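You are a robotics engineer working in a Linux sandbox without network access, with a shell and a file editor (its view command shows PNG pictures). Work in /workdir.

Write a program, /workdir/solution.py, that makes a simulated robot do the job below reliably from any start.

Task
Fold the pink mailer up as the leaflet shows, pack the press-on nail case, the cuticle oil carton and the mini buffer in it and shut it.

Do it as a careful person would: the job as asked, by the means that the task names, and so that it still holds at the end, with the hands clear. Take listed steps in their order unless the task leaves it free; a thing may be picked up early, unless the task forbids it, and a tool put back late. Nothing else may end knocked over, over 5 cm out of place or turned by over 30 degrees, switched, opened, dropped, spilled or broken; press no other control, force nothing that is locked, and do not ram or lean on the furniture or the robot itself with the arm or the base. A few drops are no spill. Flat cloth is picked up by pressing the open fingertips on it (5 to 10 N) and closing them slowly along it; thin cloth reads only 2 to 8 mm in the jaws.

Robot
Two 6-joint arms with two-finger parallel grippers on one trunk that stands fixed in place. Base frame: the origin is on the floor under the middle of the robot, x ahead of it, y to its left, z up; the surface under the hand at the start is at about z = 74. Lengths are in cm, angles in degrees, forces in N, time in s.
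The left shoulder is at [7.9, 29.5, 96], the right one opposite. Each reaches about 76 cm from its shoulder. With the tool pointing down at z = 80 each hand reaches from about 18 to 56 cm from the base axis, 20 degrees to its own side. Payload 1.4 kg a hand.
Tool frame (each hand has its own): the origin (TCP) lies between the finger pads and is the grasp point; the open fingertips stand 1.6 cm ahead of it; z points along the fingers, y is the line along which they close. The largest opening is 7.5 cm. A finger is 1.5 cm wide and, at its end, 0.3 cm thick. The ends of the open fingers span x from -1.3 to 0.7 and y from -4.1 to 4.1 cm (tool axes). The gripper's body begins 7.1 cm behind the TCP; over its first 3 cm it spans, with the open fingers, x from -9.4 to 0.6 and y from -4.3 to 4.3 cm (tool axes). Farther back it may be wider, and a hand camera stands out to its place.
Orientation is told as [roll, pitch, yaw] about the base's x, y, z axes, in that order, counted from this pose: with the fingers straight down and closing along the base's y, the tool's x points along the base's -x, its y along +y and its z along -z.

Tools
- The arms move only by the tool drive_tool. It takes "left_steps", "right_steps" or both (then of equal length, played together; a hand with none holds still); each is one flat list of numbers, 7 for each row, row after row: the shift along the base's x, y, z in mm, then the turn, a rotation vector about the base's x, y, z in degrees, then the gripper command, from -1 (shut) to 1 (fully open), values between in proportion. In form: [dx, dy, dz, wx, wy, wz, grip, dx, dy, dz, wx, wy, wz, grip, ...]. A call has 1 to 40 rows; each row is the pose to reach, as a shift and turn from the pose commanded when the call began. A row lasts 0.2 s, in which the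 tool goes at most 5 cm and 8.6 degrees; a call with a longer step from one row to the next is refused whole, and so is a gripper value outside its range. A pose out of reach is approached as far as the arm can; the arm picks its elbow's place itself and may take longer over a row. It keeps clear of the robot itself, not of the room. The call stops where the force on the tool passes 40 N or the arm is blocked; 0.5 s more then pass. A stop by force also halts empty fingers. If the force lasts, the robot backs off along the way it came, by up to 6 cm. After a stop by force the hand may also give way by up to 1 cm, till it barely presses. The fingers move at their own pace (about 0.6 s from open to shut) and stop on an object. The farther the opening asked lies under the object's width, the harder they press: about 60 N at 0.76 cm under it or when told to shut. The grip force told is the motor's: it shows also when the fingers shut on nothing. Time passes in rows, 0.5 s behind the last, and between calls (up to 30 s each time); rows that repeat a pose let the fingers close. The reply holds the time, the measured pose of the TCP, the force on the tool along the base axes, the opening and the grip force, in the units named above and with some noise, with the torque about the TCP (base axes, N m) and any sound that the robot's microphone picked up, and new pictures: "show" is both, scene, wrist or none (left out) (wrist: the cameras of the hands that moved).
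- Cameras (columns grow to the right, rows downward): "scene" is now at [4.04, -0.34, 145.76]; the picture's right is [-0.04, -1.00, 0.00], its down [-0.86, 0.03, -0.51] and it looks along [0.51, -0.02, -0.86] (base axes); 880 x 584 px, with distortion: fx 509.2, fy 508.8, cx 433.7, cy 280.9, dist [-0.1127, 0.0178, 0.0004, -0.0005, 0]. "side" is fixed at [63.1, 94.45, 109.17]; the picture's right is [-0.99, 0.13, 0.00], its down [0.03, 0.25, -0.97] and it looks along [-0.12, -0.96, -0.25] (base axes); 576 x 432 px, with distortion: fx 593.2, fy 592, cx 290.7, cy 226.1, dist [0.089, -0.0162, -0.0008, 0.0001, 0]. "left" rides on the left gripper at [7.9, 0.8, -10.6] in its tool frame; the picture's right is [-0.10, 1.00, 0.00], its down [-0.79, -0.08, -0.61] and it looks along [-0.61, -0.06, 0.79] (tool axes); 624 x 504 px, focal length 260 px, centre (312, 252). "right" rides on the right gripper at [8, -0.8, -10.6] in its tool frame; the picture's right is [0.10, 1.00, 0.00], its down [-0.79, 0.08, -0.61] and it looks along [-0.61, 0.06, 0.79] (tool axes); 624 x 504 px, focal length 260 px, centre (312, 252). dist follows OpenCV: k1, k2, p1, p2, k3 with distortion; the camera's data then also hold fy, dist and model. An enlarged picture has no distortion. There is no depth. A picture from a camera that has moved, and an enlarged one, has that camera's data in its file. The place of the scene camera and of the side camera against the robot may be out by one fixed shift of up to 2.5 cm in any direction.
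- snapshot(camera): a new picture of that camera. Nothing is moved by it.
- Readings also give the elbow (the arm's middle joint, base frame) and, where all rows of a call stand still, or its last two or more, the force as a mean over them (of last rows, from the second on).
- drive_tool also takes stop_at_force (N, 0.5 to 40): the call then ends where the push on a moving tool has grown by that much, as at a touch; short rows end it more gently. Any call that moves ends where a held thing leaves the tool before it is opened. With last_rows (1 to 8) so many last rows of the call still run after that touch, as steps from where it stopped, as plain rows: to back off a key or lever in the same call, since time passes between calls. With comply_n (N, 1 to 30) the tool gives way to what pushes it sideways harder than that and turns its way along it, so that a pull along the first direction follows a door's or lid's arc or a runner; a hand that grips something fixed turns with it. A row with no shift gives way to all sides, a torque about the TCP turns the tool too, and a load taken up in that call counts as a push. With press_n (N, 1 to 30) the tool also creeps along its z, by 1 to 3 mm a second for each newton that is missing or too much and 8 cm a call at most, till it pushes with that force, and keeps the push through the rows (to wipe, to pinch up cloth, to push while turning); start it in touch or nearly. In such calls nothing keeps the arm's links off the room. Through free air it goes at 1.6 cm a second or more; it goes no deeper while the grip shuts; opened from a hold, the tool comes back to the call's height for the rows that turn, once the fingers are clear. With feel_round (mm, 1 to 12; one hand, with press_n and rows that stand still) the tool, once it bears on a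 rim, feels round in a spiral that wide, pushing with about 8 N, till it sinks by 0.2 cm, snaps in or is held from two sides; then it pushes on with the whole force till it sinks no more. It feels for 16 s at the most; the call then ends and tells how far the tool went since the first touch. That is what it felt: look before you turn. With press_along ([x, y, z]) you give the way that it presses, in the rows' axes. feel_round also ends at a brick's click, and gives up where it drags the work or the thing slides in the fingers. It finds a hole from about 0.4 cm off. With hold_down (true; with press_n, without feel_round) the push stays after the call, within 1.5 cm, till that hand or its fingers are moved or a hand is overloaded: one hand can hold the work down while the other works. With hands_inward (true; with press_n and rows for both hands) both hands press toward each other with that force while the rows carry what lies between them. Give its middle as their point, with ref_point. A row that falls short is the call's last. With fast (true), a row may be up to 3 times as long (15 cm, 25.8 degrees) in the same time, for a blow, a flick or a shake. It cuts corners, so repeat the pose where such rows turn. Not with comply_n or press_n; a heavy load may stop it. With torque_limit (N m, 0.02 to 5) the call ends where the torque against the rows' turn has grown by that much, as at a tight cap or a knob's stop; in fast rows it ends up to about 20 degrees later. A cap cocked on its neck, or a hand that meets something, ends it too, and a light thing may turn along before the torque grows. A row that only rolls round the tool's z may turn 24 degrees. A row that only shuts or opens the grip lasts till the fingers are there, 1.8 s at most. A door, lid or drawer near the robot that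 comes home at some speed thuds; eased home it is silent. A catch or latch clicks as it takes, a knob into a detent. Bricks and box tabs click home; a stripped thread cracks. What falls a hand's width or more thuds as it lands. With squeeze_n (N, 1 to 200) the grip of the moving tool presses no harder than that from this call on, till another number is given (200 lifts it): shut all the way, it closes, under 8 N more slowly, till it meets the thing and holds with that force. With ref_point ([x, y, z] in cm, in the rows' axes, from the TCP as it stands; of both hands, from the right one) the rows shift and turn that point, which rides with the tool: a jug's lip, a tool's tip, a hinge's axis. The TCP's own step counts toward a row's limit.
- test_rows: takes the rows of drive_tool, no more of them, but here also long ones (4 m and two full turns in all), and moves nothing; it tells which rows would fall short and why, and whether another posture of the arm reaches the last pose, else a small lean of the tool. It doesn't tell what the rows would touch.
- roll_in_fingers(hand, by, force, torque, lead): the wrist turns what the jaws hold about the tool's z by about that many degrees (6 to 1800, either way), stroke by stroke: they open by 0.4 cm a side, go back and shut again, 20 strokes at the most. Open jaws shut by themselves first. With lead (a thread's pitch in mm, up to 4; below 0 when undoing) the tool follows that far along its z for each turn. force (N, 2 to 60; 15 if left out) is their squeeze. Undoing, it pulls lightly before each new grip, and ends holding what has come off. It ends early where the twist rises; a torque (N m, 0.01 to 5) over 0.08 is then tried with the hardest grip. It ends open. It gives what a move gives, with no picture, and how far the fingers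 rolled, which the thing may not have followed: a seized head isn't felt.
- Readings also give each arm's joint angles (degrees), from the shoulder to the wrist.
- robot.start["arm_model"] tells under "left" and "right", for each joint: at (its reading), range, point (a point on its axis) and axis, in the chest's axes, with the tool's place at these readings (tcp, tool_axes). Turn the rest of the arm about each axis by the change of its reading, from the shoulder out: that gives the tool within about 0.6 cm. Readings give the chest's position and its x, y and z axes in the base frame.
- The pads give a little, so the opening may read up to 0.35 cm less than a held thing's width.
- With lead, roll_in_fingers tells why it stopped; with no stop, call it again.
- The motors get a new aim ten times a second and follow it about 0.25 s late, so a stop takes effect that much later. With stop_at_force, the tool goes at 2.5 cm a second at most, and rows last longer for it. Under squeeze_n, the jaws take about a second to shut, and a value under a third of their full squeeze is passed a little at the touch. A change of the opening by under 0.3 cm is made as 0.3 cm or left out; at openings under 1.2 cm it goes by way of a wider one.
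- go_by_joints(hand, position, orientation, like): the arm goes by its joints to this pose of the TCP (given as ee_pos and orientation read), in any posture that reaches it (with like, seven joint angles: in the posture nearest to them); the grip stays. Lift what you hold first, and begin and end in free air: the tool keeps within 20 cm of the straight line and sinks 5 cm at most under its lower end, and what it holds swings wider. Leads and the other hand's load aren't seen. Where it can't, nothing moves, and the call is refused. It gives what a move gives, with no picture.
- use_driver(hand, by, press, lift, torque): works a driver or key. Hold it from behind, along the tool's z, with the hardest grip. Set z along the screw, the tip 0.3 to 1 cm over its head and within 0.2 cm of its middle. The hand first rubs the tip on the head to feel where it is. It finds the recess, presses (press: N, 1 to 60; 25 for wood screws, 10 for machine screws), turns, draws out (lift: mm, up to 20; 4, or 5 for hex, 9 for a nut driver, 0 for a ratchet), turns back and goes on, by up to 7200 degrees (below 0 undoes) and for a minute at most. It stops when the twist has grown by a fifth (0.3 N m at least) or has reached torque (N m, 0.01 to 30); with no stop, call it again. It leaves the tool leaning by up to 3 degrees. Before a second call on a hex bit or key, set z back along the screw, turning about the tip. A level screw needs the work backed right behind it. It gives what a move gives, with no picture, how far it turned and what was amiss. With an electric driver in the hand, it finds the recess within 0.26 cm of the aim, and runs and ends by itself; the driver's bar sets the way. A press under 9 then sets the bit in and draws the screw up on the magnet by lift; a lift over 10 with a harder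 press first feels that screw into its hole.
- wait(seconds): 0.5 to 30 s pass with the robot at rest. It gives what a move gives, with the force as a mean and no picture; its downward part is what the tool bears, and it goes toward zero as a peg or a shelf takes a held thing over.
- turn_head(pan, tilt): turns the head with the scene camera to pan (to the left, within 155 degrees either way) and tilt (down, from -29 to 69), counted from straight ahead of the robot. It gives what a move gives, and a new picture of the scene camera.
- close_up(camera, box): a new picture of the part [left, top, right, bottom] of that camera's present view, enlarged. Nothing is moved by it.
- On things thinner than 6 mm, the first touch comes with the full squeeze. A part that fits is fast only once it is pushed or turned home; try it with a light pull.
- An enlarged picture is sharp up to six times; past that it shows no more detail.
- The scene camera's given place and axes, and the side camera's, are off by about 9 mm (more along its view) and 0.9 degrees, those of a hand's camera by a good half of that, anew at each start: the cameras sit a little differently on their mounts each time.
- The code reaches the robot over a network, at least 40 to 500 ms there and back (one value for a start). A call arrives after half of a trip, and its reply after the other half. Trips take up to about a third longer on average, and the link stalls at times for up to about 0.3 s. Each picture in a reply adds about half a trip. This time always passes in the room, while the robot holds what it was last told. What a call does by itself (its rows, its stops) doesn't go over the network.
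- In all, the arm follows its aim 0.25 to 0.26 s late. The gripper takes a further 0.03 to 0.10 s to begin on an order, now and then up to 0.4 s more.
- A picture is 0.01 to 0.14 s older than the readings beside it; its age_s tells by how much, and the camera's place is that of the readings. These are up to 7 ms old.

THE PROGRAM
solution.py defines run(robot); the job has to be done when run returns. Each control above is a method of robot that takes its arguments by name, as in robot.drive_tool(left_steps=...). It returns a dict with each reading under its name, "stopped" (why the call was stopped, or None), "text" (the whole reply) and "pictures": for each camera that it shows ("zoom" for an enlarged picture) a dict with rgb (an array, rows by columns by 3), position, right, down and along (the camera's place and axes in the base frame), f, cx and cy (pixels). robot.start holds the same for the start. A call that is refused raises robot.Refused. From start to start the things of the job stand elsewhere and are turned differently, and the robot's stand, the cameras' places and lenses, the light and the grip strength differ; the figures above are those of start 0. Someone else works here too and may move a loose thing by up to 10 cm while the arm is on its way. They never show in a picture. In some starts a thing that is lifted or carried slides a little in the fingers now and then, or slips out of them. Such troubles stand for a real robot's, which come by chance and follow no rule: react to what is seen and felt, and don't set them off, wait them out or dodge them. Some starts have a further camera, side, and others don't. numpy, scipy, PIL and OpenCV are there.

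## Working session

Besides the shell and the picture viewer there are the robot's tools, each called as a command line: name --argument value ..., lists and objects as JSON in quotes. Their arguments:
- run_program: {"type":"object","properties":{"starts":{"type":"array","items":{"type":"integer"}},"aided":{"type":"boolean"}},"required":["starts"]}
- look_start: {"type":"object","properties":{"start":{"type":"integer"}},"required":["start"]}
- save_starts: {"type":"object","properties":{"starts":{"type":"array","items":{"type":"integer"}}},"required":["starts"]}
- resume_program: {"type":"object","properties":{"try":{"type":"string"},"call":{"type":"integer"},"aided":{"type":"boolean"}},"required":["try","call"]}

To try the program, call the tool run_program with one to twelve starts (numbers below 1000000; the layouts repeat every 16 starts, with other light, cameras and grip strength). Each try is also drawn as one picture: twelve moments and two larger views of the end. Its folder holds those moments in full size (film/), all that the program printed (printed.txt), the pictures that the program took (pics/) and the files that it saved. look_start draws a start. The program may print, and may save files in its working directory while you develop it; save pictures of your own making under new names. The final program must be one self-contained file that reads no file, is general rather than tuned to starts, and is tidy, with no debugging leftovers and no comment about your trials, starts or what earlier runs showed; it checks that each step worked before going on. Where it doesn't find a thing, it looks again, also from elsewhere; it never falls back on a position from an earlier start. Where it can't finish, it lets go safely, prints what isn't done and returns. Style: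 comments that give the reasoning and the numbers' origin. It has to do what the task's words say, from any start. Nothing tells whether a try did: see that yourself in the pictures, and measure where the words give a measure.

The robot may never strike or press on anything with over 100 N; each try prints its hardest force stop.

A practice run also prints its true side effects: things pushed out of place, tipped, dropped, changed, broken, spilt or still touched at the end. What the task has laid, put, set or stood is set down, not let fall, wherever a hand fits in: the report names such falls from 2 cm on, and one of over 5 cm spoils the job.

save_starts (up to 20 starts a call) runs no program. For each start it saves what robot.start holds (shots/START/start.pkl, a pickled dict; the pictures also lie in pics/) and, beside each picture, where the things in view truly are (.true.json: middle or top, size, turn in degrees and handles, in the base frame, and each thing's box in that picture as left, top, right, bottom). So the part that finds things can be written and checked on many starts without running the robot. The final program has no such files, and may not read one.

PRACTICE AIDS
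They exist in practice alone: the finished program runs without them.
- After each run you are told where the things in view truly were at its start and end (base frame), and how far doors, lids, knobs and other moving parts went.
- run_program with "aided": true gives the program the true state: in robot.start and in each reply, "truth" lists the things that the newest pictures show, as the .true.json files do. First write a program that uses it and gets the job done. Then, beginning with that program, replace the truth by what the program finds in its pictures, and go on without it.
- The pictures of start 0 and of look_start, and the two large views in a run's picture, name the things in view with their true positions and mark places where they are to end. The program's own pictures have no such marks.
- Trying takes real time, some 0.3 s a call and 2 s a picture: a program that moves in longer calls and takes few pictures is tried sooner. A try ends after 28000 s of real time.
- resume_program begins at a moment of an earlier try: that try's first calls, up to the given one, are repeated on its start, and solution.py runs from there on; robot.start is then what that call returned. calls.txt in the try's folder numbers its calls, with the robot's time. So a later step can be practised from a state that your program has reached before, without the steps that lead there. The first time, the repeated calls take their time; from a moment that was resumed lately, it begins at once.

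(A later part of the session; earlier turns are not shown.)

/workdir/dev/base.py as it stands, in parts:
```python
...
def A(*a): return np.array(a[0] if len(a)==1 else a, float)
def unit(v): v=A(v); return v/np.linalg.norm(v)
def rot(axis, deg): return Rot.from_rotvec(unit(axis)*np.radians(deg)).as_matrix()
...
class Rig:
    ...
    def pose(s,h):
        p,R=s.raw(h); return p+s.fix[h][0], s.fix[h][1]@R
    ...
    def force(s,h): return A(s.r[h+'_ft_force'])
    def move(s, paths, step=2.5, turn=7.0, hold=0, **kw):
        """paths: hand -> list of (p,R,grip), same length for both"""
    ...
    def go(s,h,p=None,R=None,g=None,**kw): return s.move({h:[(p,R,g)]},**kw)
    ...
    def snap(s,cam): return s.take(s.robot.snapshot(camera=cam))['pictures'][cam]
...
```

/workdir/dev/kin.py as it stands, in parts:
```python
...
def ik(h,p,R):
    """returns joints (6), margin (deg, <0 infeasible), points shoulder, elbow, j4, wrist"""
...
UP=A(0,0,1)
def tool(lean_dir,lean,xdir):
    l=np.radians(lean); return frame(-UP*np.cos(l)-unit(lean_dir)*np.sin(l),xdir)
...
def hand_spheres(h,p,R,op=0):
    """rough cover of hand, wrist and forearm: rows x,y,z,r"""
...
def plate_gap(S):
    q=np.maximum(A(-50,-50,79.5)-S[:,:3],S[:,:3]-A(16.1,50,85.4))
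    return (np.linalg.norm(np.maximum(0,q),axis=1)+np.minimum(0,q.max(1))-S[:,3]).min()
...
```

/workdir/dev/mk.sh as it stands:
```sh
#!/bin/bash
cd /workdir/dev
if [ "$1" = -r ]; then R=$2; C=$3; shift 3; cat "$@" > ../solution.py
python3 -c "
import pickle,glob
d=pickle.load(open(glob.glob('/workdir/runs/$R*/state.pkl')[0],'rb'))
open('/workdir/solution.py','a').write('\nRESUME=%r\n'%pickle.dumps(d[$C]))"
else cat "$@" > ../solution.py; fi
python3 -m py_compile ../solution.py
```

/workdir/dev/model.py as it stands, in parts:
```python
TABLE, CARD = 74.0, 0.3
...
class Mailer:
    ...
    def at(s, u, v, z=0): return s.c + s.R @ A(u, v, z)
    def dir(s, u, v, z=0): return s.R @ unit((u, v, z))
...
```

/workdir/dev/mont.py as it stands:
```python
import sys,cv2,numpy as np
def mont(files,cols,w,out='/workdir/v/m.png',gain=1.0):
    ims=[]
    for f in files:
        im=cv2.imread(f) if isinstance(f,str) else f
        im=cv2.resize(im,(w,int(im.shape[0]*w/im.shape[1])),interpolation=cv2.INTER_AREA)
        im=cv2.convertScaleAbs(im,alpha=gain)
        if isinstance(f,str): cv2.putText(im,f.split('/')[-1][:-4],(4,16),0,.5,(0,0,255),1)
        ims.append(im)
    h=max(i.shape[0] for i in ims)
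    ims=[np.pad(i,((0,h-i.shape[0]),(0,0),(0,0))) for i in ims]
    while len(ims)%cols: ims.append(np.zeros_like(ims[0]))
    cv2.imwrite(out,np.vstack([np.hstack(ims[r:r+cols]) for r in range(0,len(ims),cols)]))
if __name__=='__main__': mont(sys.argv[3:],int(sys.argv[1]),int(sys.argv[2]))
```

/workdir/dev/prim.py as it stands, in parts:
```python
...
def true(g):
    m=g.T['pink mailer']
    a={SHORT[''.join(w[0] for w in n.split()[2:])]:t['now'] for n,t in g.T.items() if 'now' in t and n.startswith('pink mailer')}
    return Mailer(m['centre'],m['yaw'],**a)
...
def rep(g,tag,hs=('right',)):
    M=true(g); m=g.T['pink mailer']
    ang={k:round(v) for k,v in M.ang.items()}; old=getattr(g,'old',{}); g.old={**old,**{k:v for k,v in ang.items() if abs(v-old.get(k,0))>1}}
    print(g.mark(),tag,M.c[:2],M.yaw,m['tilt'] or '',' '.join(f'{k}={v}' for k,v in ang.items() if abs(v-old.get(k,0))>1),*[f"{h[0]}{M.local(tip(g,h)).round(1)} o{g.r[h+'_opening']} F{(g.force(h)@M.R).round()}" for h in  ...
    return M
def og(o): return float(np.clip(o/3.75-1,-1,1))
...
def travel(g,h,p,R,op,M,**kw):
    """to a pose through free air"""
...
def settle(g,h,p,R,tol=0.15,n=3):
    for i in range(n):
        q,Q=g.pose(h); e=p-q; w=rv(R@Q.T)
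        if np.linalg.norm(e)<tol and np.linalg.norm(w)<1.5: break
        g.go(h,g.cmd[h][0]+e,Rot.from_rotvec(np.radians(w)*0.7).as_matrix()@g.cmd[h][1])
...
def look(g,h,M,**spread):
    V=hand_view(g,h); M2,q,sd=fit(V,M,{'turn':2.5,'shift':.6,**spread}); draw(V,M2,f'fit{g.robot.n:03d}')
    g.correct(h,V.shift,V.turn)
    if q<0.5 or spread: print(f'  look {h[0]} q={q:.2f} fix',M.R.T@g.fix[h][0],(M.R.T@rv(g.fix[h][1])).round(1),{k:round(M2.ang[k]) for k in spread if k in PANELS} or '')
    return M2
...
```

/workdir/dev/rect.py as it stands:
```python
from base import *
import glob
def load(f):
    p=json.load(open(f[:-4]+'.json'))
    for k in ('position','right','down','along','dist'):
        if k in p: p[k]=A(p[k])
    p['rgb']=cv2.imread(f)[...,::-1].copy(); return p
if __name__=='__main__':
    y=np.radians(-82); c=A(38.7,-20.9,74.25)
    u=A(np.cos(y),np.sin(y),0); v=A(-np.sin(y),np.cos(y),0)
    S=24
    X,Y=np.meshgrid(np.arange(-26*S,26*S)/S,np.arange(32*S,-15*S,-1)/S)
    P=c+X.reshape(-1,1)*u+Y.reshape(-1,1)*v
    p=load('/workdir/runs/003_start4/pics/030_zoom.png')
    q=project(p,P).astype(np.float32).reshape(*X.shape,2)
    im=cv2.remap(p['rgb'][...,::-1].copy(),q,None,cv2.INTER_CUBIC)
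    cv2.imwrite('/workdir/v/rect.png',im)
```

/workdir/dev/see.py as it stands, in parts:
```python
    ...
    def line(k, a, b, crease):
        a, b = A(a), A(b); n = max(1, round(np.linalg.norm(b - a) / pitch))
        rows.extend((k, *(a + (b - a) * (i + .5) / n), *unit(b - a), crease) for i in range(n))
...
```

```bash
cd /workdir/dev
cat > fl.py <<'E'
def fitness(h,path):
    """how far the worst pose of the path is from joint limits (8 deg = 1), the robot's body and the table (cm)"""
    worst=9
    for p,R,op in path:
        m=ik(h,p,R)[1]/8
        if m<0: return m-1
        S=hand_spheres(h,p,R,op)[4:]; worst=min(worst,m,plate_gap(S),(S[:,2]-S[:,3]).min()-TABLE+1)
    return worst
def pad(R,out,op): return A(0,np.sign(R[:,1]@out)*op/2,1.6)
def flip(g,h,M,edge,out,L,R,op,push=3.3,deg=85):
    """the outer fingertip slides along the table against the edge and carries it up"""
    loc=pad(R,out,op)
    def say(tag):
        p,Q=g.pose(h); q=p+Q@loc-edge
        rep(g,f'  {tag} gap {q@out:.2f} z {q[2]:.2f} lean {np.degrees(np.arcsin(-Q[:,2]@out)):.1f} F {g.force(h)@out:.0f} {g.force(h)[2]:.0f}',())
    p=edge+out*1.0-R@loc+UP*0.6*abs(R[2,0])
    travel(g,h,p+UP*4,R,op,M,squeeze_n=200); look(g,h,M)
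    g.go(h,p+UP*1.3,R); settle(g,h,p+UP*0.8,R,0.2,1)
    g.go(h,hold=7,press_n=4,press_along=[0,0,-1]); g.cmd[h]=g.pose(h)
    g.go(h,g.cmd[h][0]-out*(1+push),step=0.5,hold=2,press_n=4,press_along=[0,0,-1],show='scene'); say('pushed')
    p0,Ra=g.cmd[h]
    g.move({h:[(p0+out*((L-push)*(np.cos(a)-1)-.7*np.sin(a))+UP*(1.2+(L-1.2)*np.sin(a)+.7*np.cos(a)),Ra) for a in np.radians(np.linspace(0,deg,9))]},show='scene'); say('up')
    g.cmd[h]=(g.cmd[h][0],Ra); g.go(h,g.cmd[h][0]+out*1+UP*4,show='scene')
    return rep(g,'  rest',())
def sweep_pose(hinge,out,n,L,a,R,op,d):
    """the outer finger's pad bears on a panel that stands at the angle a"""
    e=out*np.cos(np.radians(a))+n*np.sin(np.radians(a)); m=n*np.cos(np.radians(a))-out*np.sin(np.radians(a))
    ax=np.cross(out,n); f=-R[:,2]; f=unit(f-ax*(f@ax))
    tip=hinge+e*L-m*CARD/2-d*(f if f@m>0 else e)
    return tip-R@pad(R,out,op)
def sweep(g,h,M,name,hinge,out,n,L,a0,a1,R,op,d=1.6):
    P=lambda a: sweep_pose(hinge,out,n,L,a,R,op,d)
    p=P(a0)+out*1.5; low=TABLE+.5+0.6*abs(R[2,0])-(R@pad(R,out,op))[2]; p[2]=max(p[2],low)
    travel(g,h,p+n*4,R,op,M); look(g,h,M); g.go(h,p,R)
    arc=np.linspace(a0,a1,int((a1-a0)/10)+2)
    g.move({h:[(P(a),R) for a in arc]},show='scene'); rep(g,'  swept',(h,))
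    settle(g,h,P(a1),R,0.15,2); g.snap('scene'); rep(g,'  settled',(h,))
    back=.62*(a1-14)
    g.move({h:[(P(a),R) for a in np.linspace(a1,back-15,6)]+[(P(back-15)+out*.5+n*4,R)]},show='scene')
    return rep(g,'  rest',())
E
cat > e6.py <<'E'
def run(robot):
    g=Rig(robot); g.snap('scene'); M=rep(g,'start',()); h='right'
    R=tool(M.u,15,-M.v)
    M=flip(g,h,M,M.at(14,19.2),M.u,5.27,R,4.5,push=2.8)
    M=sweep(g,h,M,'wingR',M.at(8.73,19.2,.15),M.u,UP,5.27,M.ang['wingR'],150,R,4.5)
E
sed -i "s/if q<0.5 or spread: print/if spread: print/" prim.py
./mk.sh -r 035 20 base.py kin.py model.py see.py prim.py fl.py e6.py
```

```text
(no output)
```

resume_program --try "035_start12" --call 20 --aided true

```text
start 12: the program ran to its end; ended at 87 s after 17 calls; force stops 0; side effects: nail mailer is still touched; picture: runs/037_start12/film.png
truly, at the start (base frame, cm): pink mailer middle [37.9, -7.5, 74.1], turned -111.0 degrees; press-on nail case middle [72.3, 16.5, 75.2], turned -54.0 degrees; pink mailer inside top [38.2, -7.6, 74.3], turned -111.0 degrees; cuticle oil carton middle [66.5, 12.3, 75.2], turned -54.0 degrees; mini buffer middle [61.9, 9.1, 75.2], turned -54.0 degrees; pink mailer front wall middle [29.5, -4.2, 74.1], turned to 0.0 degrees (shut 90.0, open 0.0); pink mailer right front ear middle [25.2, -15.5, 74.1], turned to -0.0 degrees (shut 90.0, open 0.0); pink mailer right outer wall middle [33.2, -19.6, 74.1], turned to -0.0 degrees (shut 90.0, open 0.0); pink mailer right wall top middle [31.9, -22.8, 74.1], turned to 0.0 degrees (shut 90.0, open 0.0); pink mailer left front ear middle [33.9, 7.1, 74.1], turned to -0.0 degrees (shut 90.0, open 0.0); pink mailer left inner wall middle [45.1, 11.1, 74.1],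 turned to 0.0 degrees (shut 90.0, open 0.0); pink mailer back wall middle [46.3, -10.7, 74.1], turned to -0.0 degrees (shut 90.0, open 0.0); pink mailer left wall top middle [43.8, 7.9, 74.1], turned to 0.0 degrees (shut 90.0, open 0.0); pink mailer right back ear middle [41.8, -22.0, 74.1], turned to 0.0 degrees (shut 90.0, open 0.0); pink mailer right inner wall middle [30.7, -26.0, 74.1], turned to 0.0 degrees (shut 90.0, open 0.0); pink mailer left outer wall middle [42.6, 4.7, 74.1], turned to -0.0 degrees (shut 90.0, open 0.0)
truly, at the end (base frame, cm): pink mailer middle [38.9, -11.5, 74.1], turned -108.0 degrees; press-on nail case middle [72.3, 16.5, 75.2], turned -54.0 degrees; pink mailer inside top [39.3, -11.6, 74.3], turned -108.0 degrees; cuticle oil carton middle [66.5, 12.3, 75.2], turned -54.0 degrees; mini buffer middle [61.9, 9.1, 75.2], turned -54.0 degrees; pink mailer right lid wing middle [52.5, -27.6, 74.2], turned to 0.1 degrees (shut 90.0, open 0.0); pink mailer left outer wall middle [43.0, 0.8, 74.2], turned to 0.0 degrees (shut 90.0, open 0.0); pink mailer right back ear middle [43.5, -25.8, 74.2], turned to 0.0 degrees (shut 90.0, open 0.0); pink mailer front wall middle [30.3, -8.7, 74.2], turned to 0.0 degrees (shut 90.0, open 0.0); pink mailer lid middle [55.9, -17.1, 74.1], turned to 0.0 degrees (shut 90.0, open 0.0); pink mailer left front ear middle [34.2, 2.8, 74.2], turned to 0.0 degrees (shut 90.0, open 0.0); pink mailer back wall middle [47.5, -14.4, 74.1], turned to -0.0 degrees (shut 90.0, open 0.0); pink mailer left wall top middle [44.1, 4.1, 74.2], turned to -0.0 degrees (shut 90.0, open 0.0); pink mailer left back ear middle [51.2, -2.8, 74.2], turned to 0.0 degrees (shut 90.0, open 0.0); pink mailer tuck flap middle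 [64.0, -19.8, 74.2], turned to 0.0 degrees (shut 90.0, open 0.0); pink mailer left inner wall middle [45.2, 7.4, 74.2], turned to -0.0 degrees (shut 90.0, open 0.0)
truly, parts that move: pink mailer front wall turns from 90 (shut) to 0 (open) degrees: 0 at the start, 0 to 0 on the way, 0 at the end; pink mailer right front ear turns from 90 (shut) to 0 (open) degrees: -0 at the start, -0 to -0 on the way, -0 at the end; pink mailer right outer wall turns from 90 (shut) to 0 (open) degrees: -0 at the start, -0 to -0 on the way, 0 at the end; pink mailer right wall top turns from 90 (shut) to 0 (open) degrees: 0 at the start, 0 to 0 on the way, 0 at the end; pink mailer left front ear turns from 90 (shut) to 0 (open) degrees: -0 at the start, -0 to -0 on the way, 0 at the end; pink mailer left inner wall turns from 90 (shut) to 0 (open) degrees: 0 at the start, 0 to 0 on the way, -0 at the end; pink mailer back wall turns from 90 (shut) to 0 (open) degrees: -0 at the start, -0 to 0.1 on the way, -0 at the end; pink mailer left wall top turns from 90 (shut) to 0 (open) degrees: 0 at the start, 0 to 0 on the way, -0 at the end
21 start [ 38.7 -11.5] -109.0  
27   pushed gap -0.78 z 0.60 lean 13.3 F 9 6 [ 38.7 -11.5] -109.0  
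28   up gap -5.46 z 3.94 lean 14.9 F 3 -2 [ 38.8 -11.5] -109.0  
29   rest [ 38.8 -11.5] -109.0  
33   swept [ 38.9 -11.5] -108.0   r[ 4.5 18.8  1.5] o4.49 F[  6. -11.   4.]
36   settled [ 38.9 -11.5] -108.0   r[ 3.2 18.9  2.3] o4.49 F[  4. -11.   1.]
37   rest [ 38.9 -11.5] -108.0
```

```bash
cd /workdir; ls runs/037_start12/ runs/037_start12/pics; cat runs/037_start12/calls.txt | tail -18 | cut -c1-150; python3 dev/mont.py 3 620 runs/037_start12/fit*.jpg $(ls runs/037_start12/pics/*scene.png | tail -7 | head -4)
```

```text
runs/037_start12/:
calls.txt
film
film.png
fit023.jpg
fit031.jpg
pics
printed.txt
solution.py
state.pkl

runs/037_start12/pics:
030_scene.json
030_scene.png
031_scene.json
031_scene.png
033_right.json
033_right.png
038_scene.json
038_scene.png
039_scene.json
039_scene.png
040_scene.json
040_scene.png
042_right.json
042_right.png
044_scene.json
044_scene.png
047_scene.json
047_scene.png
048_scene.json
048_scene.png
20 53.6 s snapshot
21 54.2 s snapshot
22 58.5 s drive_tool
23 58.9 s snapshot
24 60.7 s drive_tool
25 62.2 s drive_tool
26 64.6 s drive_tool
27 67.5 s drive_tool
28 70.4 s drive_tool
29 71.9 s drive_tool
30 74.7 s drive_tool
31 75.0 s snapshot
32 76.6 s drive_tool
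33 81.1 s drive_tool
34 82.4 s drive_tool
35 83.4 s drive_tool
36 83.8 s snapshot
37 86.6 s drive_tool
```

View /workdir/v/m.png

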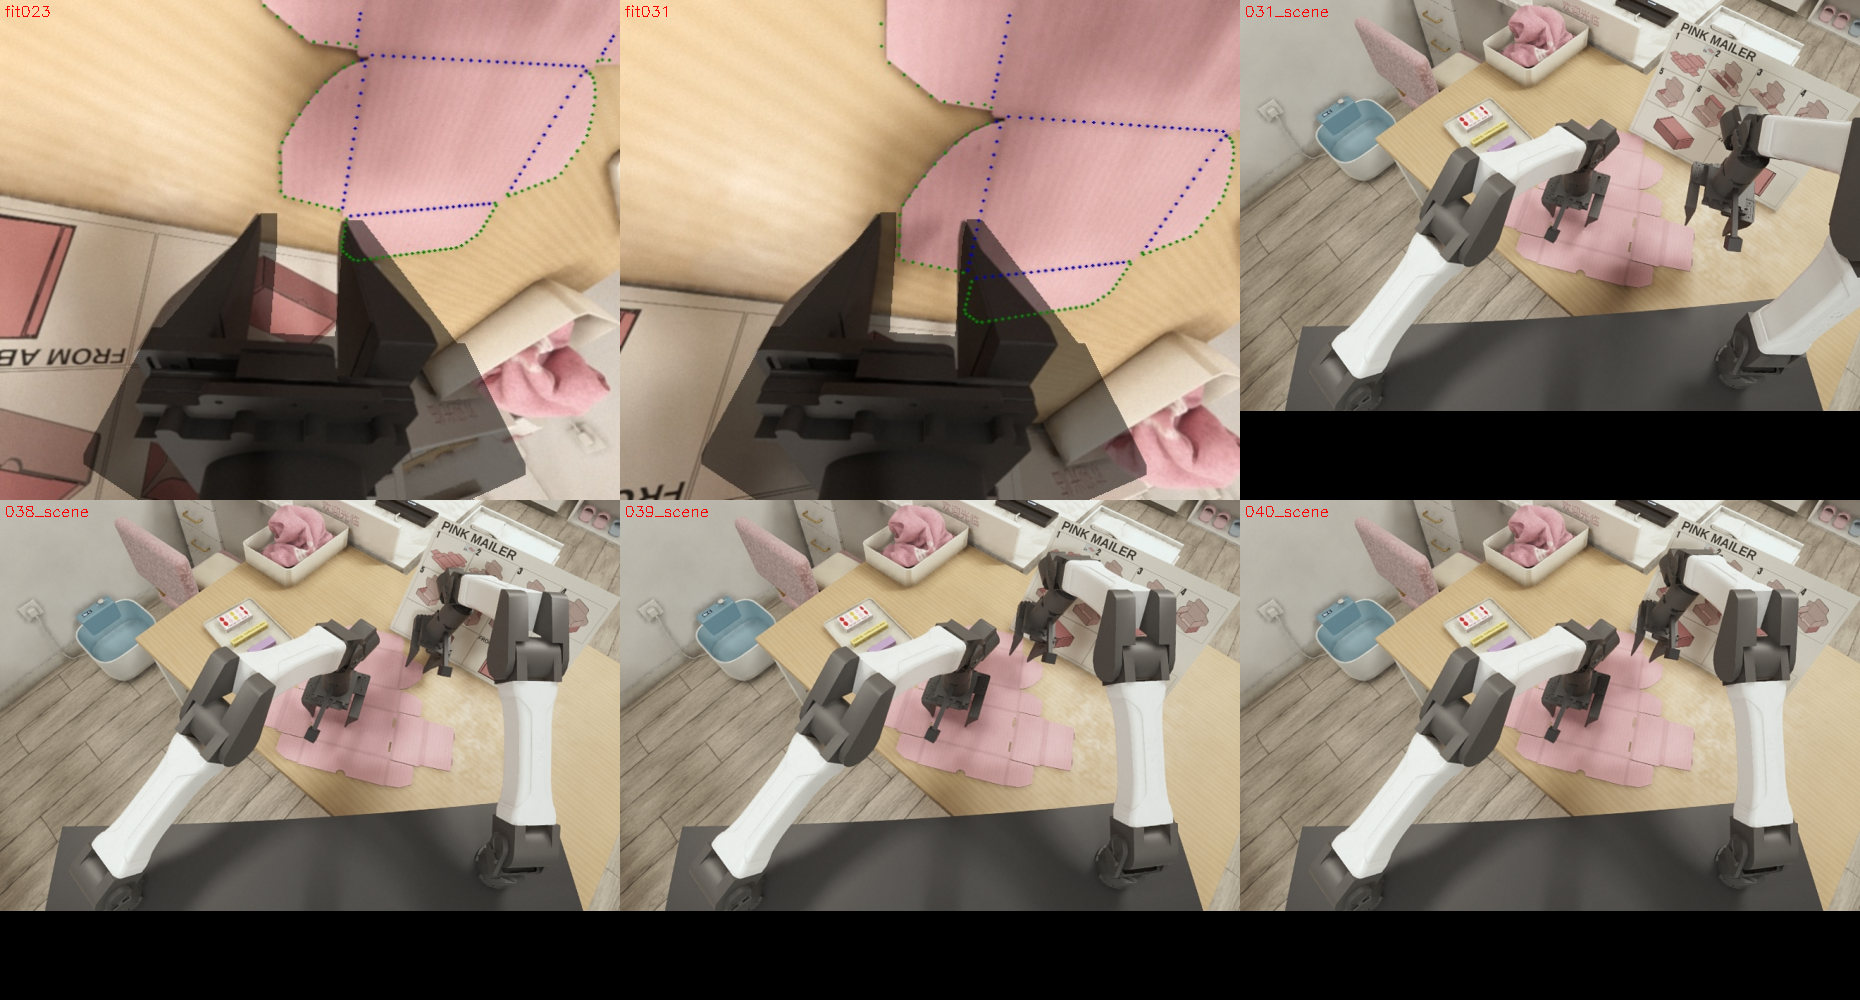

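```bash
cd /workdir/dev; python3 - <<'E'
s=open('fl.py').read()
s=s.replace("travel(g,h,p+UP*4,R,op,M,squeeze_n=200); look(g,h,M)\n    g.go(h,p+UP*1.3,R);","travel(g,h,p+UP*4,R,7.5,M,squeeze_n=200); look(g,h,M)\n    g.go(h,p+UP*1.3,R,og(op)); look(g,h,M);")
open('fl.py','w').write(s)
s=open('e6.py').read()
s=s.replace("R=tool(M.u,15,-M.v)","R=rot(M.v,15)@tool(-M.v,25,-M.v)")
s=s.replace("    M=sweep","    if M.ang['wingR']>10: M=sweep")
open('e6.py','w').write(s)
E
./mk.sh -r 035 20 base.py kin.py model.py see.py prim.py fl.py e6.py
```

```text
(no output)
```

resume_program --try "035_start12" --call 20 --aided true

```text
start 12: the program ran to its end; ended at 72 s after 10 calls; force stops 0; side effects: nail mailer is still touched; picture: runs/038_start12/film.png
truly, at the start (base frame, cm): pink mailer middle [37.9, -7.5, 74.1], turned -111.0 degrees; press-on nail case middle [72.3, 16.5, 75.2], turned -54.0 degrees; pink mailer inside top [38.2, -7.6, 74.3], turned -111.0 degrees; cuticle oil carton middle [66.5, 12.3, 75.2], turned -54.0 degrees; mini buffer middle [61.9, 9.1, 75.2], turned -54.0 degrees; pink mailer front wall middle [29.5, -4.2, 74.1], turned to 0.0 degrees (shut 90.0, open 0.0); pink mailer right front ear middle [25.2, -15.5, 74.1], turned to -0.0 degrees (shut 90.0, open 0.0); pink mailer right outer wall middle [33.2, -19.6, 74.1], turned to -0.0 degrees (shut 90.0, open 0.0); pink mailer right wall top middle [31.9, -22.8, 74.1], turned to 0.0 degrees (shut 90.0, open 0.0); pink mailer left front ear middle [33.9, 7.1, 74.1], turned to -0.0 degrees (shut 90.0, open 0.0); pink mailer left inner wall middle [45.1, 11.1, 74.1], turned to 0.0 degrees (shut 90.0, open 0.0); pink mailer back wall middle [46.3, -10.7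, 74.1], turned to -0.0 degrees (shut 90.0, open 0.0); pink mailer left wall top middle [43.8, 7.9, 74.1], turned to 0.0 degrees (shut 90.0, open 0.0); pink mailer right back ear middle [41.8, -22.0, 74.1], turned to 0.0 degrees (shut 90.0, open 0.0); pink mailer right inner wall middle [30.7, -26.0, 74.1], turned to 0.0 degrees (shut 90.0, open 0.0); pink mailer left outer wall middle [42.6, 4.7, 74.1], turned to -0.0 degrees (shut 90.0, open 0.0)
truly, at the end (base frame, cm): pink mailer middle [38.9, -11.5, 74.1], turned -108.0 degrees; press-on nail case middle [72.3, 16.5, 75.2], turned -54.0 degrees; pink mailer inside top [39.3, -11.6, 74.3], turned -108.0 degrees; cuticle oil carton middle [66.5, 12.3, 75.2], turned -54.0 degrees; mini buffer middle [61.9, 9.1, 75.2], turned -54.0 degrees; pink mailer left outer wall middle [43.0, 0.9, 74.2], turned to 0.0 degrees (shut 90.0, open 0.0); pink mailer right lid wing middle [52.5, -27.6, 74.2], turned to -0.2 degrees (shut 90.0, open 0.0); pink mailer front wall middle [30.3, -8.7, 74.2], turned to 0.0 degrees (shut 90.0, open 0.0); pink mailer left front ear middle [34.2, 2.8, 74.2], turned to 0.0 degrees (shut 90.0, open 0.0); pink mailer back wall middle [47.5, -14.3, 74.2], turned to 0.0 degrees (shut 90.0, open 0.0); pink mailer lid middle [55.9, -17.1, 74.2], turned to 0.1 degrees (shut 90.0, open 0.0); pink mailer left wall top middle [44.0, 4.2, 74.2], turned to -0.0 degrees (shut 90.0, open 0.0); pink mailer left back ear middle [51.2, -2.8, 74.2], turned to 0.0 degrees (shut 90.0, open 0.0); pink mailer tuck flap middle [64.0, -19.8, 74.2], turned to -0.0 degrees (shut 90.0, open 0.0); pink mailer right back ear middle [43.6, -25.8, 74.2], turned to 0.0 degrees (shut 90.0, open 0.0); pink mailer left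 inner wall middle [45.1, 7.4, 74.2], turned to -0.0 degrees (shut 90.0, open 0.0)
truly, parts that move: pink mailer front wall turns from 90 (shut) to 0 (open) degrees: 0 at the start, 0 to 0 on the way, 0 at the end; pink mailer right front ear turns from 90 (shut) to 0 (open) degrees: -0 at the start, -0 to -0 on the way, -0 at the end; pink mailer right outer wall turns from 90 (shut) to 0 (open) degrees: -0 at the start, -0 to -0 on the way, 0 at the end; pink mailer right wall top turns from 90 (shut) to 0 (open) degrees: 0 at the start, 0 to 0 on the way, 0 at the end; pink mailer left front ear turns from 90 (shut) to 0 (open) degrees: -0 at the start, -0 to -0 on the way, 0 at the end; pink mailer left inner wall turns from 90 (shut) to 0 (open) degrees: 0 at the start, 0 to 0 on the way, -0 at the end; pink mailer back wall turns from 90 (shut) to 0 (open) degrees: -0 at the start, -0 to -0 on the way, 0 at the end; pink mailer left wall top turns from 90 (shut) to 0 (open) degrees: 0 at the start, 0 to 0 on the way, -0 at the end
21 start [ 38.7 -11.5] -109.0  
28   pushed gap -0.19 z 0.67 lean 9.5 F 9 8 [ 38.7 -11.5] -109.0  
29   up gap -5.72 z 3.07 lean 13.0 F 1 -4 [ 38.9 -11.5] -108.0  
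30   rest [ 38.9 -11.5] -108.0
```

```bash
cd /workdir/dev; cat > e7.py <<'E'
def probe(g,h,M,edge,out,R,op,push):
    loc=pad(R,out,op); line=[]
    def say(tag):
        p,Q=g.pose(h); q=p+Q@loc-edge; M=true(g)
        line.append(f'{tag}:{q@out:.2f},{q[2]-0.6*abs(Q[2,0]):.2f} F{g.force(h)@out:.0f},{g.force(h)[2]:.0f} w{M.ang["wingR"]:.0f}')
    p=edge+out*1.0-R@loc+UP*0.6*abs(R[2,0])
    travel(g,h,p+UP*4,R,7.5,M,squeeze_n=200); look(g,h,M)
    g.go(h,p+UP*1.3,R,og(op)); look(g,h,M); settle(g,h,p+UP*0.8,R,0.2,1)
    g.go(h,hold=7,press_n=4,press_along=[0,0,-1]); g.cmd[h]=g.pose(h); say('dn')
    g.go(h,g.cmd[h][0]-out*(1+push),step=0.5,hold=2,press_n=4,press_along=[0,0,-1],show='both'); say('in')
    for i in range(5):
        g.go(h,g.cmd[h][0]+UP*.6,show='both' if i in(1,2) else 'scene'); say(i)
    print(' | '.join(line),true(g).yaw)
    g.go(h,g.cmd[h][0]+out*5); g.go(h,g.cmd[h][0]+UP*4,show='scene')
def run(robot):
    g=Rig(robot); g.snap('scene'); M=rep(g,'start',()); h='right'
    for lean,push in ((25,2.8),(25,5),(10,5)):
        M=true(g)
        probe(g,h,M,M.at(14,18.6),M.u,rot(M.v,15)@tool(-M.v,lean,-M.v),4.5,push)
        if true(g).ang['wingR']>2: break
E
./mk.sh -r 035 20 base.py kin.py model.py see.py prim.py fl.py e7.py
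```

```text
(no output)
```

resume_program --try "035_start12" --call 20 --aided true

```text
start 12: the program ran to its end; ended at 122 s after 43 calls; force stops 0; side effects: nail mailer is still touched; picture: runs/039_start12/film.png
truly, at the start (base frame, cm): pink mailer middle [37.9, -7.5, 74.1], turned -111.0 degrees; press-on nail case middle [72.3, 16.5, 75.2], turned -54.0 degrees; pink mailer inside top [38.2, -7.6, 74.3], turned -111.0 degrees; cuticle oil carton middle [66.5, 12.3, 75.2], turned -54.0 degrees; mini buffer middle [61.9, 9.1, 75.2], turned -54.0 degrees; pink mailer front wall middle [29.5, -4.2, 74.1], turned to 0.0 degrees (shut 90.0, open 0.0); pink mailer right front ear middle [25.2, -15.5, 74.1], turned to -0.0 degrees (shut 90.0, open 0.0); pink mailer right outer wall middle [33.2, -19.6, 74.1], turned to -0.0 degrees (shut 90.0, open 0.0); pink mailer right wall top middle [31.9, -22.8, 74.1], turned to 0.0 degrees (shut 90.0, open 0.0); pink mailer left front ear middle [33.9, 7.1, 74.1], turned to -0.0 degrees (shut 90.0, open 0.0); pink mailer left inner wall middle [45.1, 11.1, 74.1], turned to 0.0 degrees (shut 90.0, open 0.0); pink mailer back wall middle [46.3, -10.7, 74.1], turned to -0.0 degrees (shut 90.0, open 0.0); pink mailer left wall top middle [43.8, 7.9, 74.1], turned to 0.0 degrees (shut 90.0, open 0.0); pink mailer right back ear middle [41.8, -22.0, 74.1], turned to 0.0 degrees (shut 90.0, open 0.0); pink mailer right inner wall middle [30.7, -26.0, 74.1], turned to 0.0 degrees (shut 90.0, open 0.0); pink mailer left outer wall middle [42.6, 4.7, 74.1], turned to -0.0 degrees (shut 90.0, open 0.0)
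truly, at the end (base frame, cm): pink mailer middle [38.9, -11.5, 74.1], turned -108.0 degrees; press-on nail case middle [72.3, 16.5, 75.2], turned -54.0 degrees; pink mailer inside top [39.3, -11.6, 74.3], turned -108.0 degrees; cuticle oil carton middle [66.5, 12.3, 75.2], turned -54.0 degrees; mini buffer middle [61.9, 9.1, 75.2], turned -54.0 degrees; pink mailer right lid wing middle [52.6, -27.6, 74.2], turned to 1.2 degrees (shut 90.0, open 0.0); pink mailer left outer wall middle [43.0, 0.8, 74.2], turned to 0.0 degrees (shut 90.0, open 0.0); pink mailer front wall middle [30.4, -8.7, 74.2], turned to 0.0 degrees (shut 90.0, open 0.0); pink mailer right back ear middle [43.6, -25.8, 74.2], turned to 0.0 degrees (shut 90.0, open 0.0); pink mailer left front ear middle [34.2, 2.8, 74.2], turned to 0.0 degrees (shut 90.0, open 0.0); pink mailer back wall middle [47.5, -14.3, 74.2], turned to 0.0 degrees (shut 90.0, open 0.0); pink mailer left wall top middle [44.1, 4.2, 74.2], turned to -0.0 degrees (shut 90.0, open 0.0); pink mailer left back ear middle [51.2, -2.8, 74.2], turned to 0.0 degrees (shut 90.0, open 0.0); pink mailer lid middle [56.0, -17.1, 74.2], turned to 0.0 degrees (shut 90.0, open 0.0); pink mailer left inner wall middle [45.1, 7.4, 74.2], turned to -0.0 degrees (shut 90.0, open 0.0); pink mailer tuck flap middle [64.1, -19.7, 74.2], turned to -0.0 degrees (shut 90.0, open 0.0)
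truly, parts that move: pink mailer front wall turns from 90 (shut) to 0 (open) degrees: 0 at the start, 0 to 0 on the way, 0 at the end; pink mailer right front ear turns from 90 (shut) to 0 (open) degrees: -0 at the start, -0 to -0 on the way, -0 at the end; pink mailer right outer wall turns from 90 (shut) to 0 (open) degrees: -0 at the start, -0 to -0 on the way, 0 at the end; pink mailer right wall top turns from 90 (shut) to 0 (open) degrees: 0 at the start, 0 to 0 on the way, 0 at the end; pink mailer left front ear turns from 90 (shut) to 0 (open) degrees: -0 at the start, -0 to -0 on the way, 0 at the end; pink mailer left inner wall turns from 90 (shut) to 0 (open) degrees: 0 at the start, 0 to 0 on the way, -0 at the end; pink mailer back wall turns from 90 (shut) to 0 (open) degrees: -0 at the start, -0 to -0 on the way, 0 at the end; pink mailer left wall top turns from 90 (shut) to 0 (open) degrees: 0 at the start, 0 to 0 on the way, -0 at the end
21 start [ 38.7 -11.5] -109.0  
dn:0.96,0.43 F4,8 w0 | in:-0.19,0.42 F9,8 w-0 | 0:-0.20,0.45 F8,5 w0 | 1:-0.26,0.48 F8,2 w0 | 2:-0.25,0.57 F8,1 w1 | 3:-0.24,0.69 F8,-1 w2 | 4:-0.26,0.74 F6,-4 w2 -109.0
dn:0.75,0.33 F2,9 w1 | in:-0.39,0.32 F12,7 w1 | 0:-0.39,0.35 F11,7 w1 | 1:-0.38,0.37 F10,3 w1 | 2:-0.41,0.39 F11,0 w1 | 3:-0.45,0.55 F10,-2 w2 | 4:-0.42,0.66 F9,-4 w3 -109.0
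dn:1.03,0.56 F2,6 w0 | in:-0.54,0.54 F11,8 w0 | 0:-0.55,0.55 F12,6 w0 | 1:-0.56,0.58 F10,3 w0 | 2:-0.74,0.76 F9,1 w2 | 3:-0.73,0.79 F9,0 w2 | 4:-0.76,0.83 F9,-1 w2 -108.0
```

```bash
cd /workdir/dev; python3 - <<'E'
s=open('e7.py').read()
s=s.replace("for i in range(5):\n        g.go(h,g.cmd[h][0]+UP*.6,show='both' if i in(1,2) else 'scene'); say(i)","for i in range(8):\n        g.go(h,g.cmd[h][0]+UP*(.6 if i else 3),show='both'); say(i)")
s=s.replace("((25,2.8),(25,5),(10,5))","((25,4),(10,4))")
open('e7.py','w').write(s)
E
./mk.sh -r 035 20 base.py kin.py model.py see.py prim.py fl.py e7.py
```

```text
(no output)
```

resume_program --try "035_start12" --call 20 --aided true

```text
start 12: the program ran to its end; ended at 83 s after 18 calls; force stops 0; side effects: nail mailer is still touched; picture: runs/040_start12/film.png
truly, at the start (base frame, cm): pink mailer middle [37.9, -7.5, 74.1], turned -111.0 degrees; press-on nail case middle [72.3, 16.5, 75.2], turned -54.0 degrees; pink mailer inside top [38.2, -7.6, 74.3], turned -111.0 degrees; cuticle oil carton middle [66.5, 12.3, 75.2], turned -54.0 degrees; mini buffer middle [61.9, 9.1, 75.2], turned -54.0 degrees; pink mailer front wall middle [29.5, -4.2, 74.1], turned to 0.0 degrees (shut 90.0, open 0.0); pink mailer right front ear middle [25.2, -15.5, 74.1], turned to -0.0 degrees (shut 90.0, open 0.0); pink mailer right outer wall middle [33.2, -19.6, 74.1], turned to -0.0 degrees (shut 90.0, open 0.0); pink mailer right wall top middle [31.9, -22.8, 74.1], turned to 0.0 degrees (shut 90.0, open 0.0); pink mailer left front ear middle [33.9, 7.1, 74.1], turned to -0.0 degrees (shut 90.0, open 0.0); pink mailer left inner wall middle [45.1, 11.1, 74.1], turned to 0.0 degrees (shut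 90.0, open 0.0); pink mailer back wall middle [46.3, -10.7, 74.1], turned to -0.0 degrees (shut 90.0, open 0.0); pink mailer left wall top middle [43.8, 7.9, 74.1], turned to 0.0 degrees (shut 90.0, open 0.0); pink mailer right back ear middle [41.8, -22.0, 74.1], turned to 0.0 degrees (shut 90.0, open 0.0); pink mailer right inner wall middle [30.7, -26.0, 74.1], turned to 0.0 degrees (shut 90.0, open 0.0); pink mailer left outer wall middle [42.6, 4.7, 74.1], turned to -0.0 degrees (shut 90.0, open 0.0)
truly, at the end (base frame, cm): pink mailer middle [38.8, -11.5, 74.1], turned -109.0 degrees; press-on nail case middle [72.3, 16.5, 75.2], turned -54.0 degrees; pink mailer inside top [39.2, -11.6, 74.3], turned -109.0 degrees; cuticle oil carton middle [66.5, 12.3, 75.2], turned -54.0 degrees; mini buffer middle [61.9, 9.1, 75.2], turned -54.0 degrees; pink mailer left outer wall middle [43.0, 0.8, 74.2], turned to 0.0 degrees (shut 90.0, open 0.0); pink mailer front wall middle [30.3, -8.6, 74.2], turned to 0.0 degrees (shut 90.0, open 0.0); pink mailer right lid wing middle [52.3, -27.7, 74.4], turned to 5.4 degrees (shut 90.0, open 0.0); pink mailer left front ear middle [34.2, 2.8, 74.2], turned to 0.0 degrees (shut 90.0, open 0.0); pink mailer back wall middle [47.4, -14.4, 74.1], turned to -0.0 degrees (shut 90.0, open 0.0); pink mailer left wall top middle [44.1, 4.1, 74.2], turned to -0.0 degrees (shut 90.0, open 0.0); pink mailer left back ear middle [51.1, -2.9, 74.2], turned to 0.0 degrees (shut 90.0, open 0.0); pink mailer right back ear middle [43.4, -25.8, 74.2], turned to 0.0 degrees (shut 90.0, open 0.0); pink mailer left inner wall middle [45.2, 7.4, 74.2], turned to -0.0 degrees (shut 90.0, open 0.0); pink mailer lid middle [55.8, -17.3, 74.2],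 turned to 0.0 degrees (shut 90.0, open 0.0); pink mailer tuck flap middle [63.9, -20.0, 74.2], turned to 0.1 degrees (shut 90.0, open 0.0)
truly, parts that move: pink mailer front wall turns from 90 (shut) to 0 (open) degrees: 0 at the start, 0 to 0 on the way, 0 at the end; pink mailer right front ear turns from 90 (shut) to 0 (open) degrees: -0 at the start, -0 to -0 on the way, -0 at the end; pink mailer right outer wall turns from 90 (shut) to 0 (open) degrees: -0 at the start, -0 to -0 on the way, 0 at the end; pink mailer right wall top turns from 90 (shut) to 0 (open) degrees: 0 at the start, 0 to 0 on the way, 0 at the end; pink mailer left front ear turns from 90 (shut) to 0 (open) degrees: -0 at the start, -0 to -0 on the way, 0 at the end; pink mailer left inner wall turns from 90 (shut) to 0 (open) degrees: 0 at the start, 0 to 0 on the way, -0 at the end; pink mailer back wall turns from 90 (shut) to 0 (open) degrees: -0 at the start, -0 to -0 on the way, -0 at the end; pink mailer left wall top turns from 90 (shut) to 0 (open) degrees: 0 at the start, 0 to 0 on the way, -0 at the end
21 start [ 38.7 -11.5] -109.0  
dn:0.75,0.36 F3,8 w0 | in:-0.43,0.36 F11,7 w-0 | 0:-0.42,0.65 F8,-3 w2 | 1:-0.43,0.80 F7,-5 w3 | 2:-0.47,1.23 F8,-5 w8 | 3:-0.55,1.80 F6,-5 w14 | 4:-0.77,2.48 F6,-6 w21 | 5:-3.60,3.46 F1,-3 w5 | 6:-4.18,4.04 F-1,-4 w5 | 7:-4.21,4.71 F0,-5 w5 -109.0
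```

```bash
cd /workdir/dev; cat > e7.py <<'E'
def probe(g,h,M,name,edge,out,R,op,push,rows=3):
    loc=pad(R,out,op); line=[name]
    def say(tag):
        p,Q=g.pose(h); q=p+Q@loc-edge; M=true(g)
        line.append(f'{tag}:{q@out:.2f},{q[2]-0.6*abs(Q[2,0]):.2f} F{g.force(h)@out:.0f},{g.force(h)[2]:.0f} w{M.ang[name]:.0f}')
    p=edge+out*1.0-R@loc+UP*0.6*abs(R[2,0])
    travel(g,h,p+UP*4,R,7.5,M,squeeze_n=200); look(g,h,M)
    g.go(h,p+UP*1.3,R,og(op)); look(g,h,M); settle(g,h,p+UP*0.8,R,0.2,1)
    g.go(h,hold=7,press_n=4,press_along=[0,0,-1]); g.cmd[h]=g.pose(h)
    g.go(h,g.cmd[h][0]-out*(1+push),step=0.5,hold=2,press_n=4,press_along=[0,0,-1],show='scene'); say('in')
    z=g.pose(h)[0][2]
    for i in range(6):
        g.go(h,g.cmd[h][0]+UP*(.6 if i else 1.2),step=.6,show='scene')
        if g.pose(h)[0][2]>z+.25: break
    say(i); p=g.cmd[h][0]
    g.move({h:[(p+UP*4*k-out*1.2*k*k,None) for k in np.linspace(0,1,rows+1)[1:]]},show='scene'); say('up')
    g.go(h,g.cmd[h][0]+out*5); g.go(h,g.cmd[h][0]+UP*4,show='scene'); say('rest')
    print(' | '.join(line),true(g).yaw)
def run(robot):
    g=Rig(robot); g.snap('scene'); M=rep(g,'start',()); h='right'
    for name,u,v,o,lean in (('wingR',14,18.6,(1,0),25),('innerR',22.85,0,(1,0),0),('bearR',14.95,8.3,(1,0),0),('fearR',14.95,-8.3,(1,0),0),('front',5,-12.2,(0,-1),0)):
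        M=true(g); out=M.dir(*o); ax=np.cross(UP,out)
        probe(g,h,M,name,M.at(u,v),out,rot(ax,15)@tool(-ax,lean,-ax if o[0] else ax),4.5,4)
E
./mk.sh -r 035 20 base.py kin.py model.py see.py prim.py fl.py e7.py
```

```text
(no output)
```

resume_program --try "035_start12" --call 20 --aided true

```text
start 12: the program ran to its end; ended at 167 s after 65 calls; force stops 0; side effects: nail mailer is still touched; picture: runs/041_start12/film.png
truly, at the start (base frame, cm): pink mailer middle [37.9, -7.5, 74.1], turned -111.0 degrees; press-on nail case middle [72.3, 16.5, 75.2], turned -54.0 degrees; pink mailer inside top [38.2, -7.6, 74.3], turned -111.0 degrees; cuticle oil carton middle [66.5, 12.3, 75.2], turned -54.0 degrees; mini buffer middle [61.9, 9.1, 75.2], turned -54.0 degrees; pink mailer front wall middle [29.5, -4.2, 74.1], turned to 0.0 degrees (shut 90.0, open 0.0); pink mailer right front ear middle [25.2, -15.5, 74.1], turned to -0.0 degrees (shut 90.0, open 0.0); pink mailer right outer wall middle [33.2, -19.6, 74.1], turned to -0.0 degrees (shut 90.0, open 0.0); pink mailer right wall top middle [31.9, -22.8, 74.1], turned to 0.0 degrees (shut 90.0, open 0.0); pink mailer left front ear middle [33.9, 7.1, 74.1], turned to -0.0 degrees (shut 90.0, open 0.0); pink mailer left inner wall middle [45.1, 11.1, 74.1], turned to 0.0 degrees (shut 90.0, open 0.0); pink mailer back wall middle [46.3, -10.7, 74.1], turned to -0.0 degrees (shut 90.0, open 0.0); pink mailer left wall top middle [43.8, 7.9, 74.1], turned to 0.0 degrees (shut 90.0, open 0.0); pink mailer right back ear middle [41.8, -22.0, 74.1], turned to 0.0 degrees (shut 90.0, open 0.0); pink mailer right inner wall middle [30.7, -26.0, 74.1], turned to 0.0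 degrees (shut 90.0, open 0.0); pink mailer left outer wall middle [42.6, 4.7, 74.1], turned to -0.0 degrees (shut 90.0, open 0.0)
truly, at the end (base frame, cm): pink mailer middle [38.8, -11.5, 74.1], turned -109.0 degrees; press-on nail case middle [72.3, 16.5, 75.2], turned -54.0 degrees; pink mailer inside top [39.2, -11.7, 74.3], turned -109.0 degrees; cuticle oil carton middle [66.5, 12.3, 75.2], turned -54.0 degrees; mini buffer middle [61.9, 9.1, 75.2], turned -54.0 degrees; pink mailer left outer wall middle [43.0, 0.8, 74.2], turned to 0.0 degrees (shut 90.0, open 0.0); pink mailer front wall middle [30.3, -8.6, 74.1], turned to 0.0 degrees (shut 90.0, open 0.0); pink mailer left front ear middle [34.3, 2.8, 74.2], turned to 0.0 degrees (shut 90.0, open 0.0); pink mailer back wall middle [47.4, -14.5, 74.1], turned to 0.0 degrees (shut 90.0, open 0.0); pink mailer left wall top middle [44.2, 4.1, 74.2], turned to -0.0 degrees (shut 90.0, open 0.0); pink mailer left back ear middle [51.2, -2.9, 74.2], turned to 0.0 degrees (shut 90.0, open 0.0); pink mailer left inner wall middle [45.3, 7.3, 74.2], turned to -0.0 degrees (shut 90.0, open 0.0); pink mailer right outer wall middle [34.7, -23.8, 74.1], turned to -0.0 degrees (shut 90.0, open 0.0); pink mailer right front ear middle [26.6, -19.7, 75.6], turned to 33.2 degrees (shut 90.0, open 0.0); pink mailer lid middle [55.8, -17.3, 74.1], turned to -0.0 degrees (shut 90.0, open 0.0); pink mailer left lid wing middle [59.5, -6.9, 74.2], turned to 0.0 degrees (shut 90.0, open 0.0)
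truly, parts that move: pink mailer front wall turns from 90 (shut) to 0 (open) degrees: 0 at the start, 0 to 0.1 on the way, 0 at the end; pink mailer right front ear turns from 90 (shut) to 0 (open) degrees: -0 at the start, -0 to 66.5 on the way, 33.2 at the end; pink mailer right outer wall turns from 90 (shut) to 0 (open) degrees: -0 at the start, -0 to 1.8 on the way, -0 at the end; pink mailer right wall top turns from 90 (shut) to 0 (open) degrees: 0 at the start, 0 to 21.3 on the way, 6.5 at the end; pink mailer left front ear turns from 90 (shut) to 0 (open) degrees: -0 at the start, -0 to -0 on the way, 0 at the end; pink mailer left inner wall turns from 90 (shut) to 0 (open) degrees: 0 at the start, 0 to 0 on the way, -0 at the end; pink mailer back wall turns from 90 (shut) to 0 (open) degrees: -0 at the start, -0 to -0 on the way, 0 at the end; pink mailer left wall top turns from 90 (shut) to 0 (open) degrees: 0 at the start, 0 to 0 on the way, -0 at the end
21 start [ 38.7 -11.5] -109.0  
wingR | in:-0.42,0.45 F11,7 w-0 | 3:-0.45,0.75 F8,-3 w2 | up:-2.41,4.89 F5,-2 w52 | rest:-0.97,9.13 F-0,-3 w25 -109.0
innerR | in:-0.43,0.09 F10,5 w-0 | 1:-0.44,0.55 F9,-4 w-0 | up:-1.88,4.58 F7,-1 w18 | rest:-0.07,8.93 F-2,-2 w4 -109.0
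bearR | in:-0.28,0.31 F11,8 w-0 | 3:-0.29,0.67 F10,-2 w3 | up:-2.81,5.19 F4,0 w60 | rest:-0.55,9.02 F0,-2 w31 -109.0
fearR | in:-0.22,0.43 F13,8 w-0 | 1:-0.27,1.05 F10,-5 w6 | up:-3.25,5.55 F3,-0 w66 | rest:-0.44,9.82 F-2,-3 w33 -109.0
travel clearance 0.3
   >> right hand out of reach, approached as far as the arm can: row 26 (row 26: the arm would meet the other arm; short by 3.1 cm and 0.0 degrees)
   >> right hand out of reach, approached as far as the arm can: row 3 (row 3: the arm would meet the other arm; short by 2.7 cm and 0.0 degrees) / the right forearm leant on something, up to 10 N
   >> right hand out of reach, approached as far as the arm can: row 1 (row 1: the arm would meet the other arm; short by 2.3 cm and 0.0 degrees) / the right forearm leant on something, up to 10 N
   >> right hand out of reach, approached as far as the arm can: row 2 (row 2: the arm would meet the robot's body; short by 0.0 cm and 0.0 degrees) / the right forearm leant on something, up to 10 N
   >> the right forearm leant on something, up to 10 N
   >> the right forearm leant on something, up to 5 N
front | in:-2.04,18.37 F2,3 w0 | 1:-2.02,19.07 F3,-3 w0 | up:-3.41,23.21 F2,-3 w0 | rest:1.28,26.53 F-2,-2 w0 -109.0
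```

```bash
cd /workdir/dev
cat top.py; python3 top.py
```

```text
from rect import *
tiles=[]
S=3
X,Y=np.meshgrid(np.arange(95*S,-10*S,-1)/S,np.arange(50*S,-80*S,-1)/S,indexing='ij')
P=np.c_[X.ravel(),Y.ravel(),np.full(X.size,74.)]
for s in range(16):
    d=glob.glob(f'/workdir/runs/0[12][90]_start{s}/pics/002_scene.png'); d=[x for x in d if '/019_' in x or '/020_' in x][0]
    out=np.zeros((*X.shape,3),np.uint8)
    for f in (d.replace('002_','003_'),d):
        p=load(f); q=project(p,P).astype(np.float32).reshape(*X.shape,2)
        Pc=P-p['position']; ok=(np.hypot(Pc@p['right'],Pc@p['down'])<1.3*(Pc@p['along'])).reshape(X.shape)
        im=cv2.remap(p['rgb'][...,::-1].copy(),q,None,cv2.INTER_AREA)
        m=(im.sum(2)>0)&ok; out[m]=im[m]
    for x in range(0,100,20): out[(95-x)*S,::4]=255
    for y in range(-60,60,20): out[::4,(50-y)*S]=255
    cv2.putText(out,str(s),(5,25),0,0.9,(0,255,255),2)
    tiles.append(out)
cv2.imwrite('/workdir/v/m.png',np.vstack([np.hstack(tiles[i:i+4]) for i in range(0,16,4)]))
```

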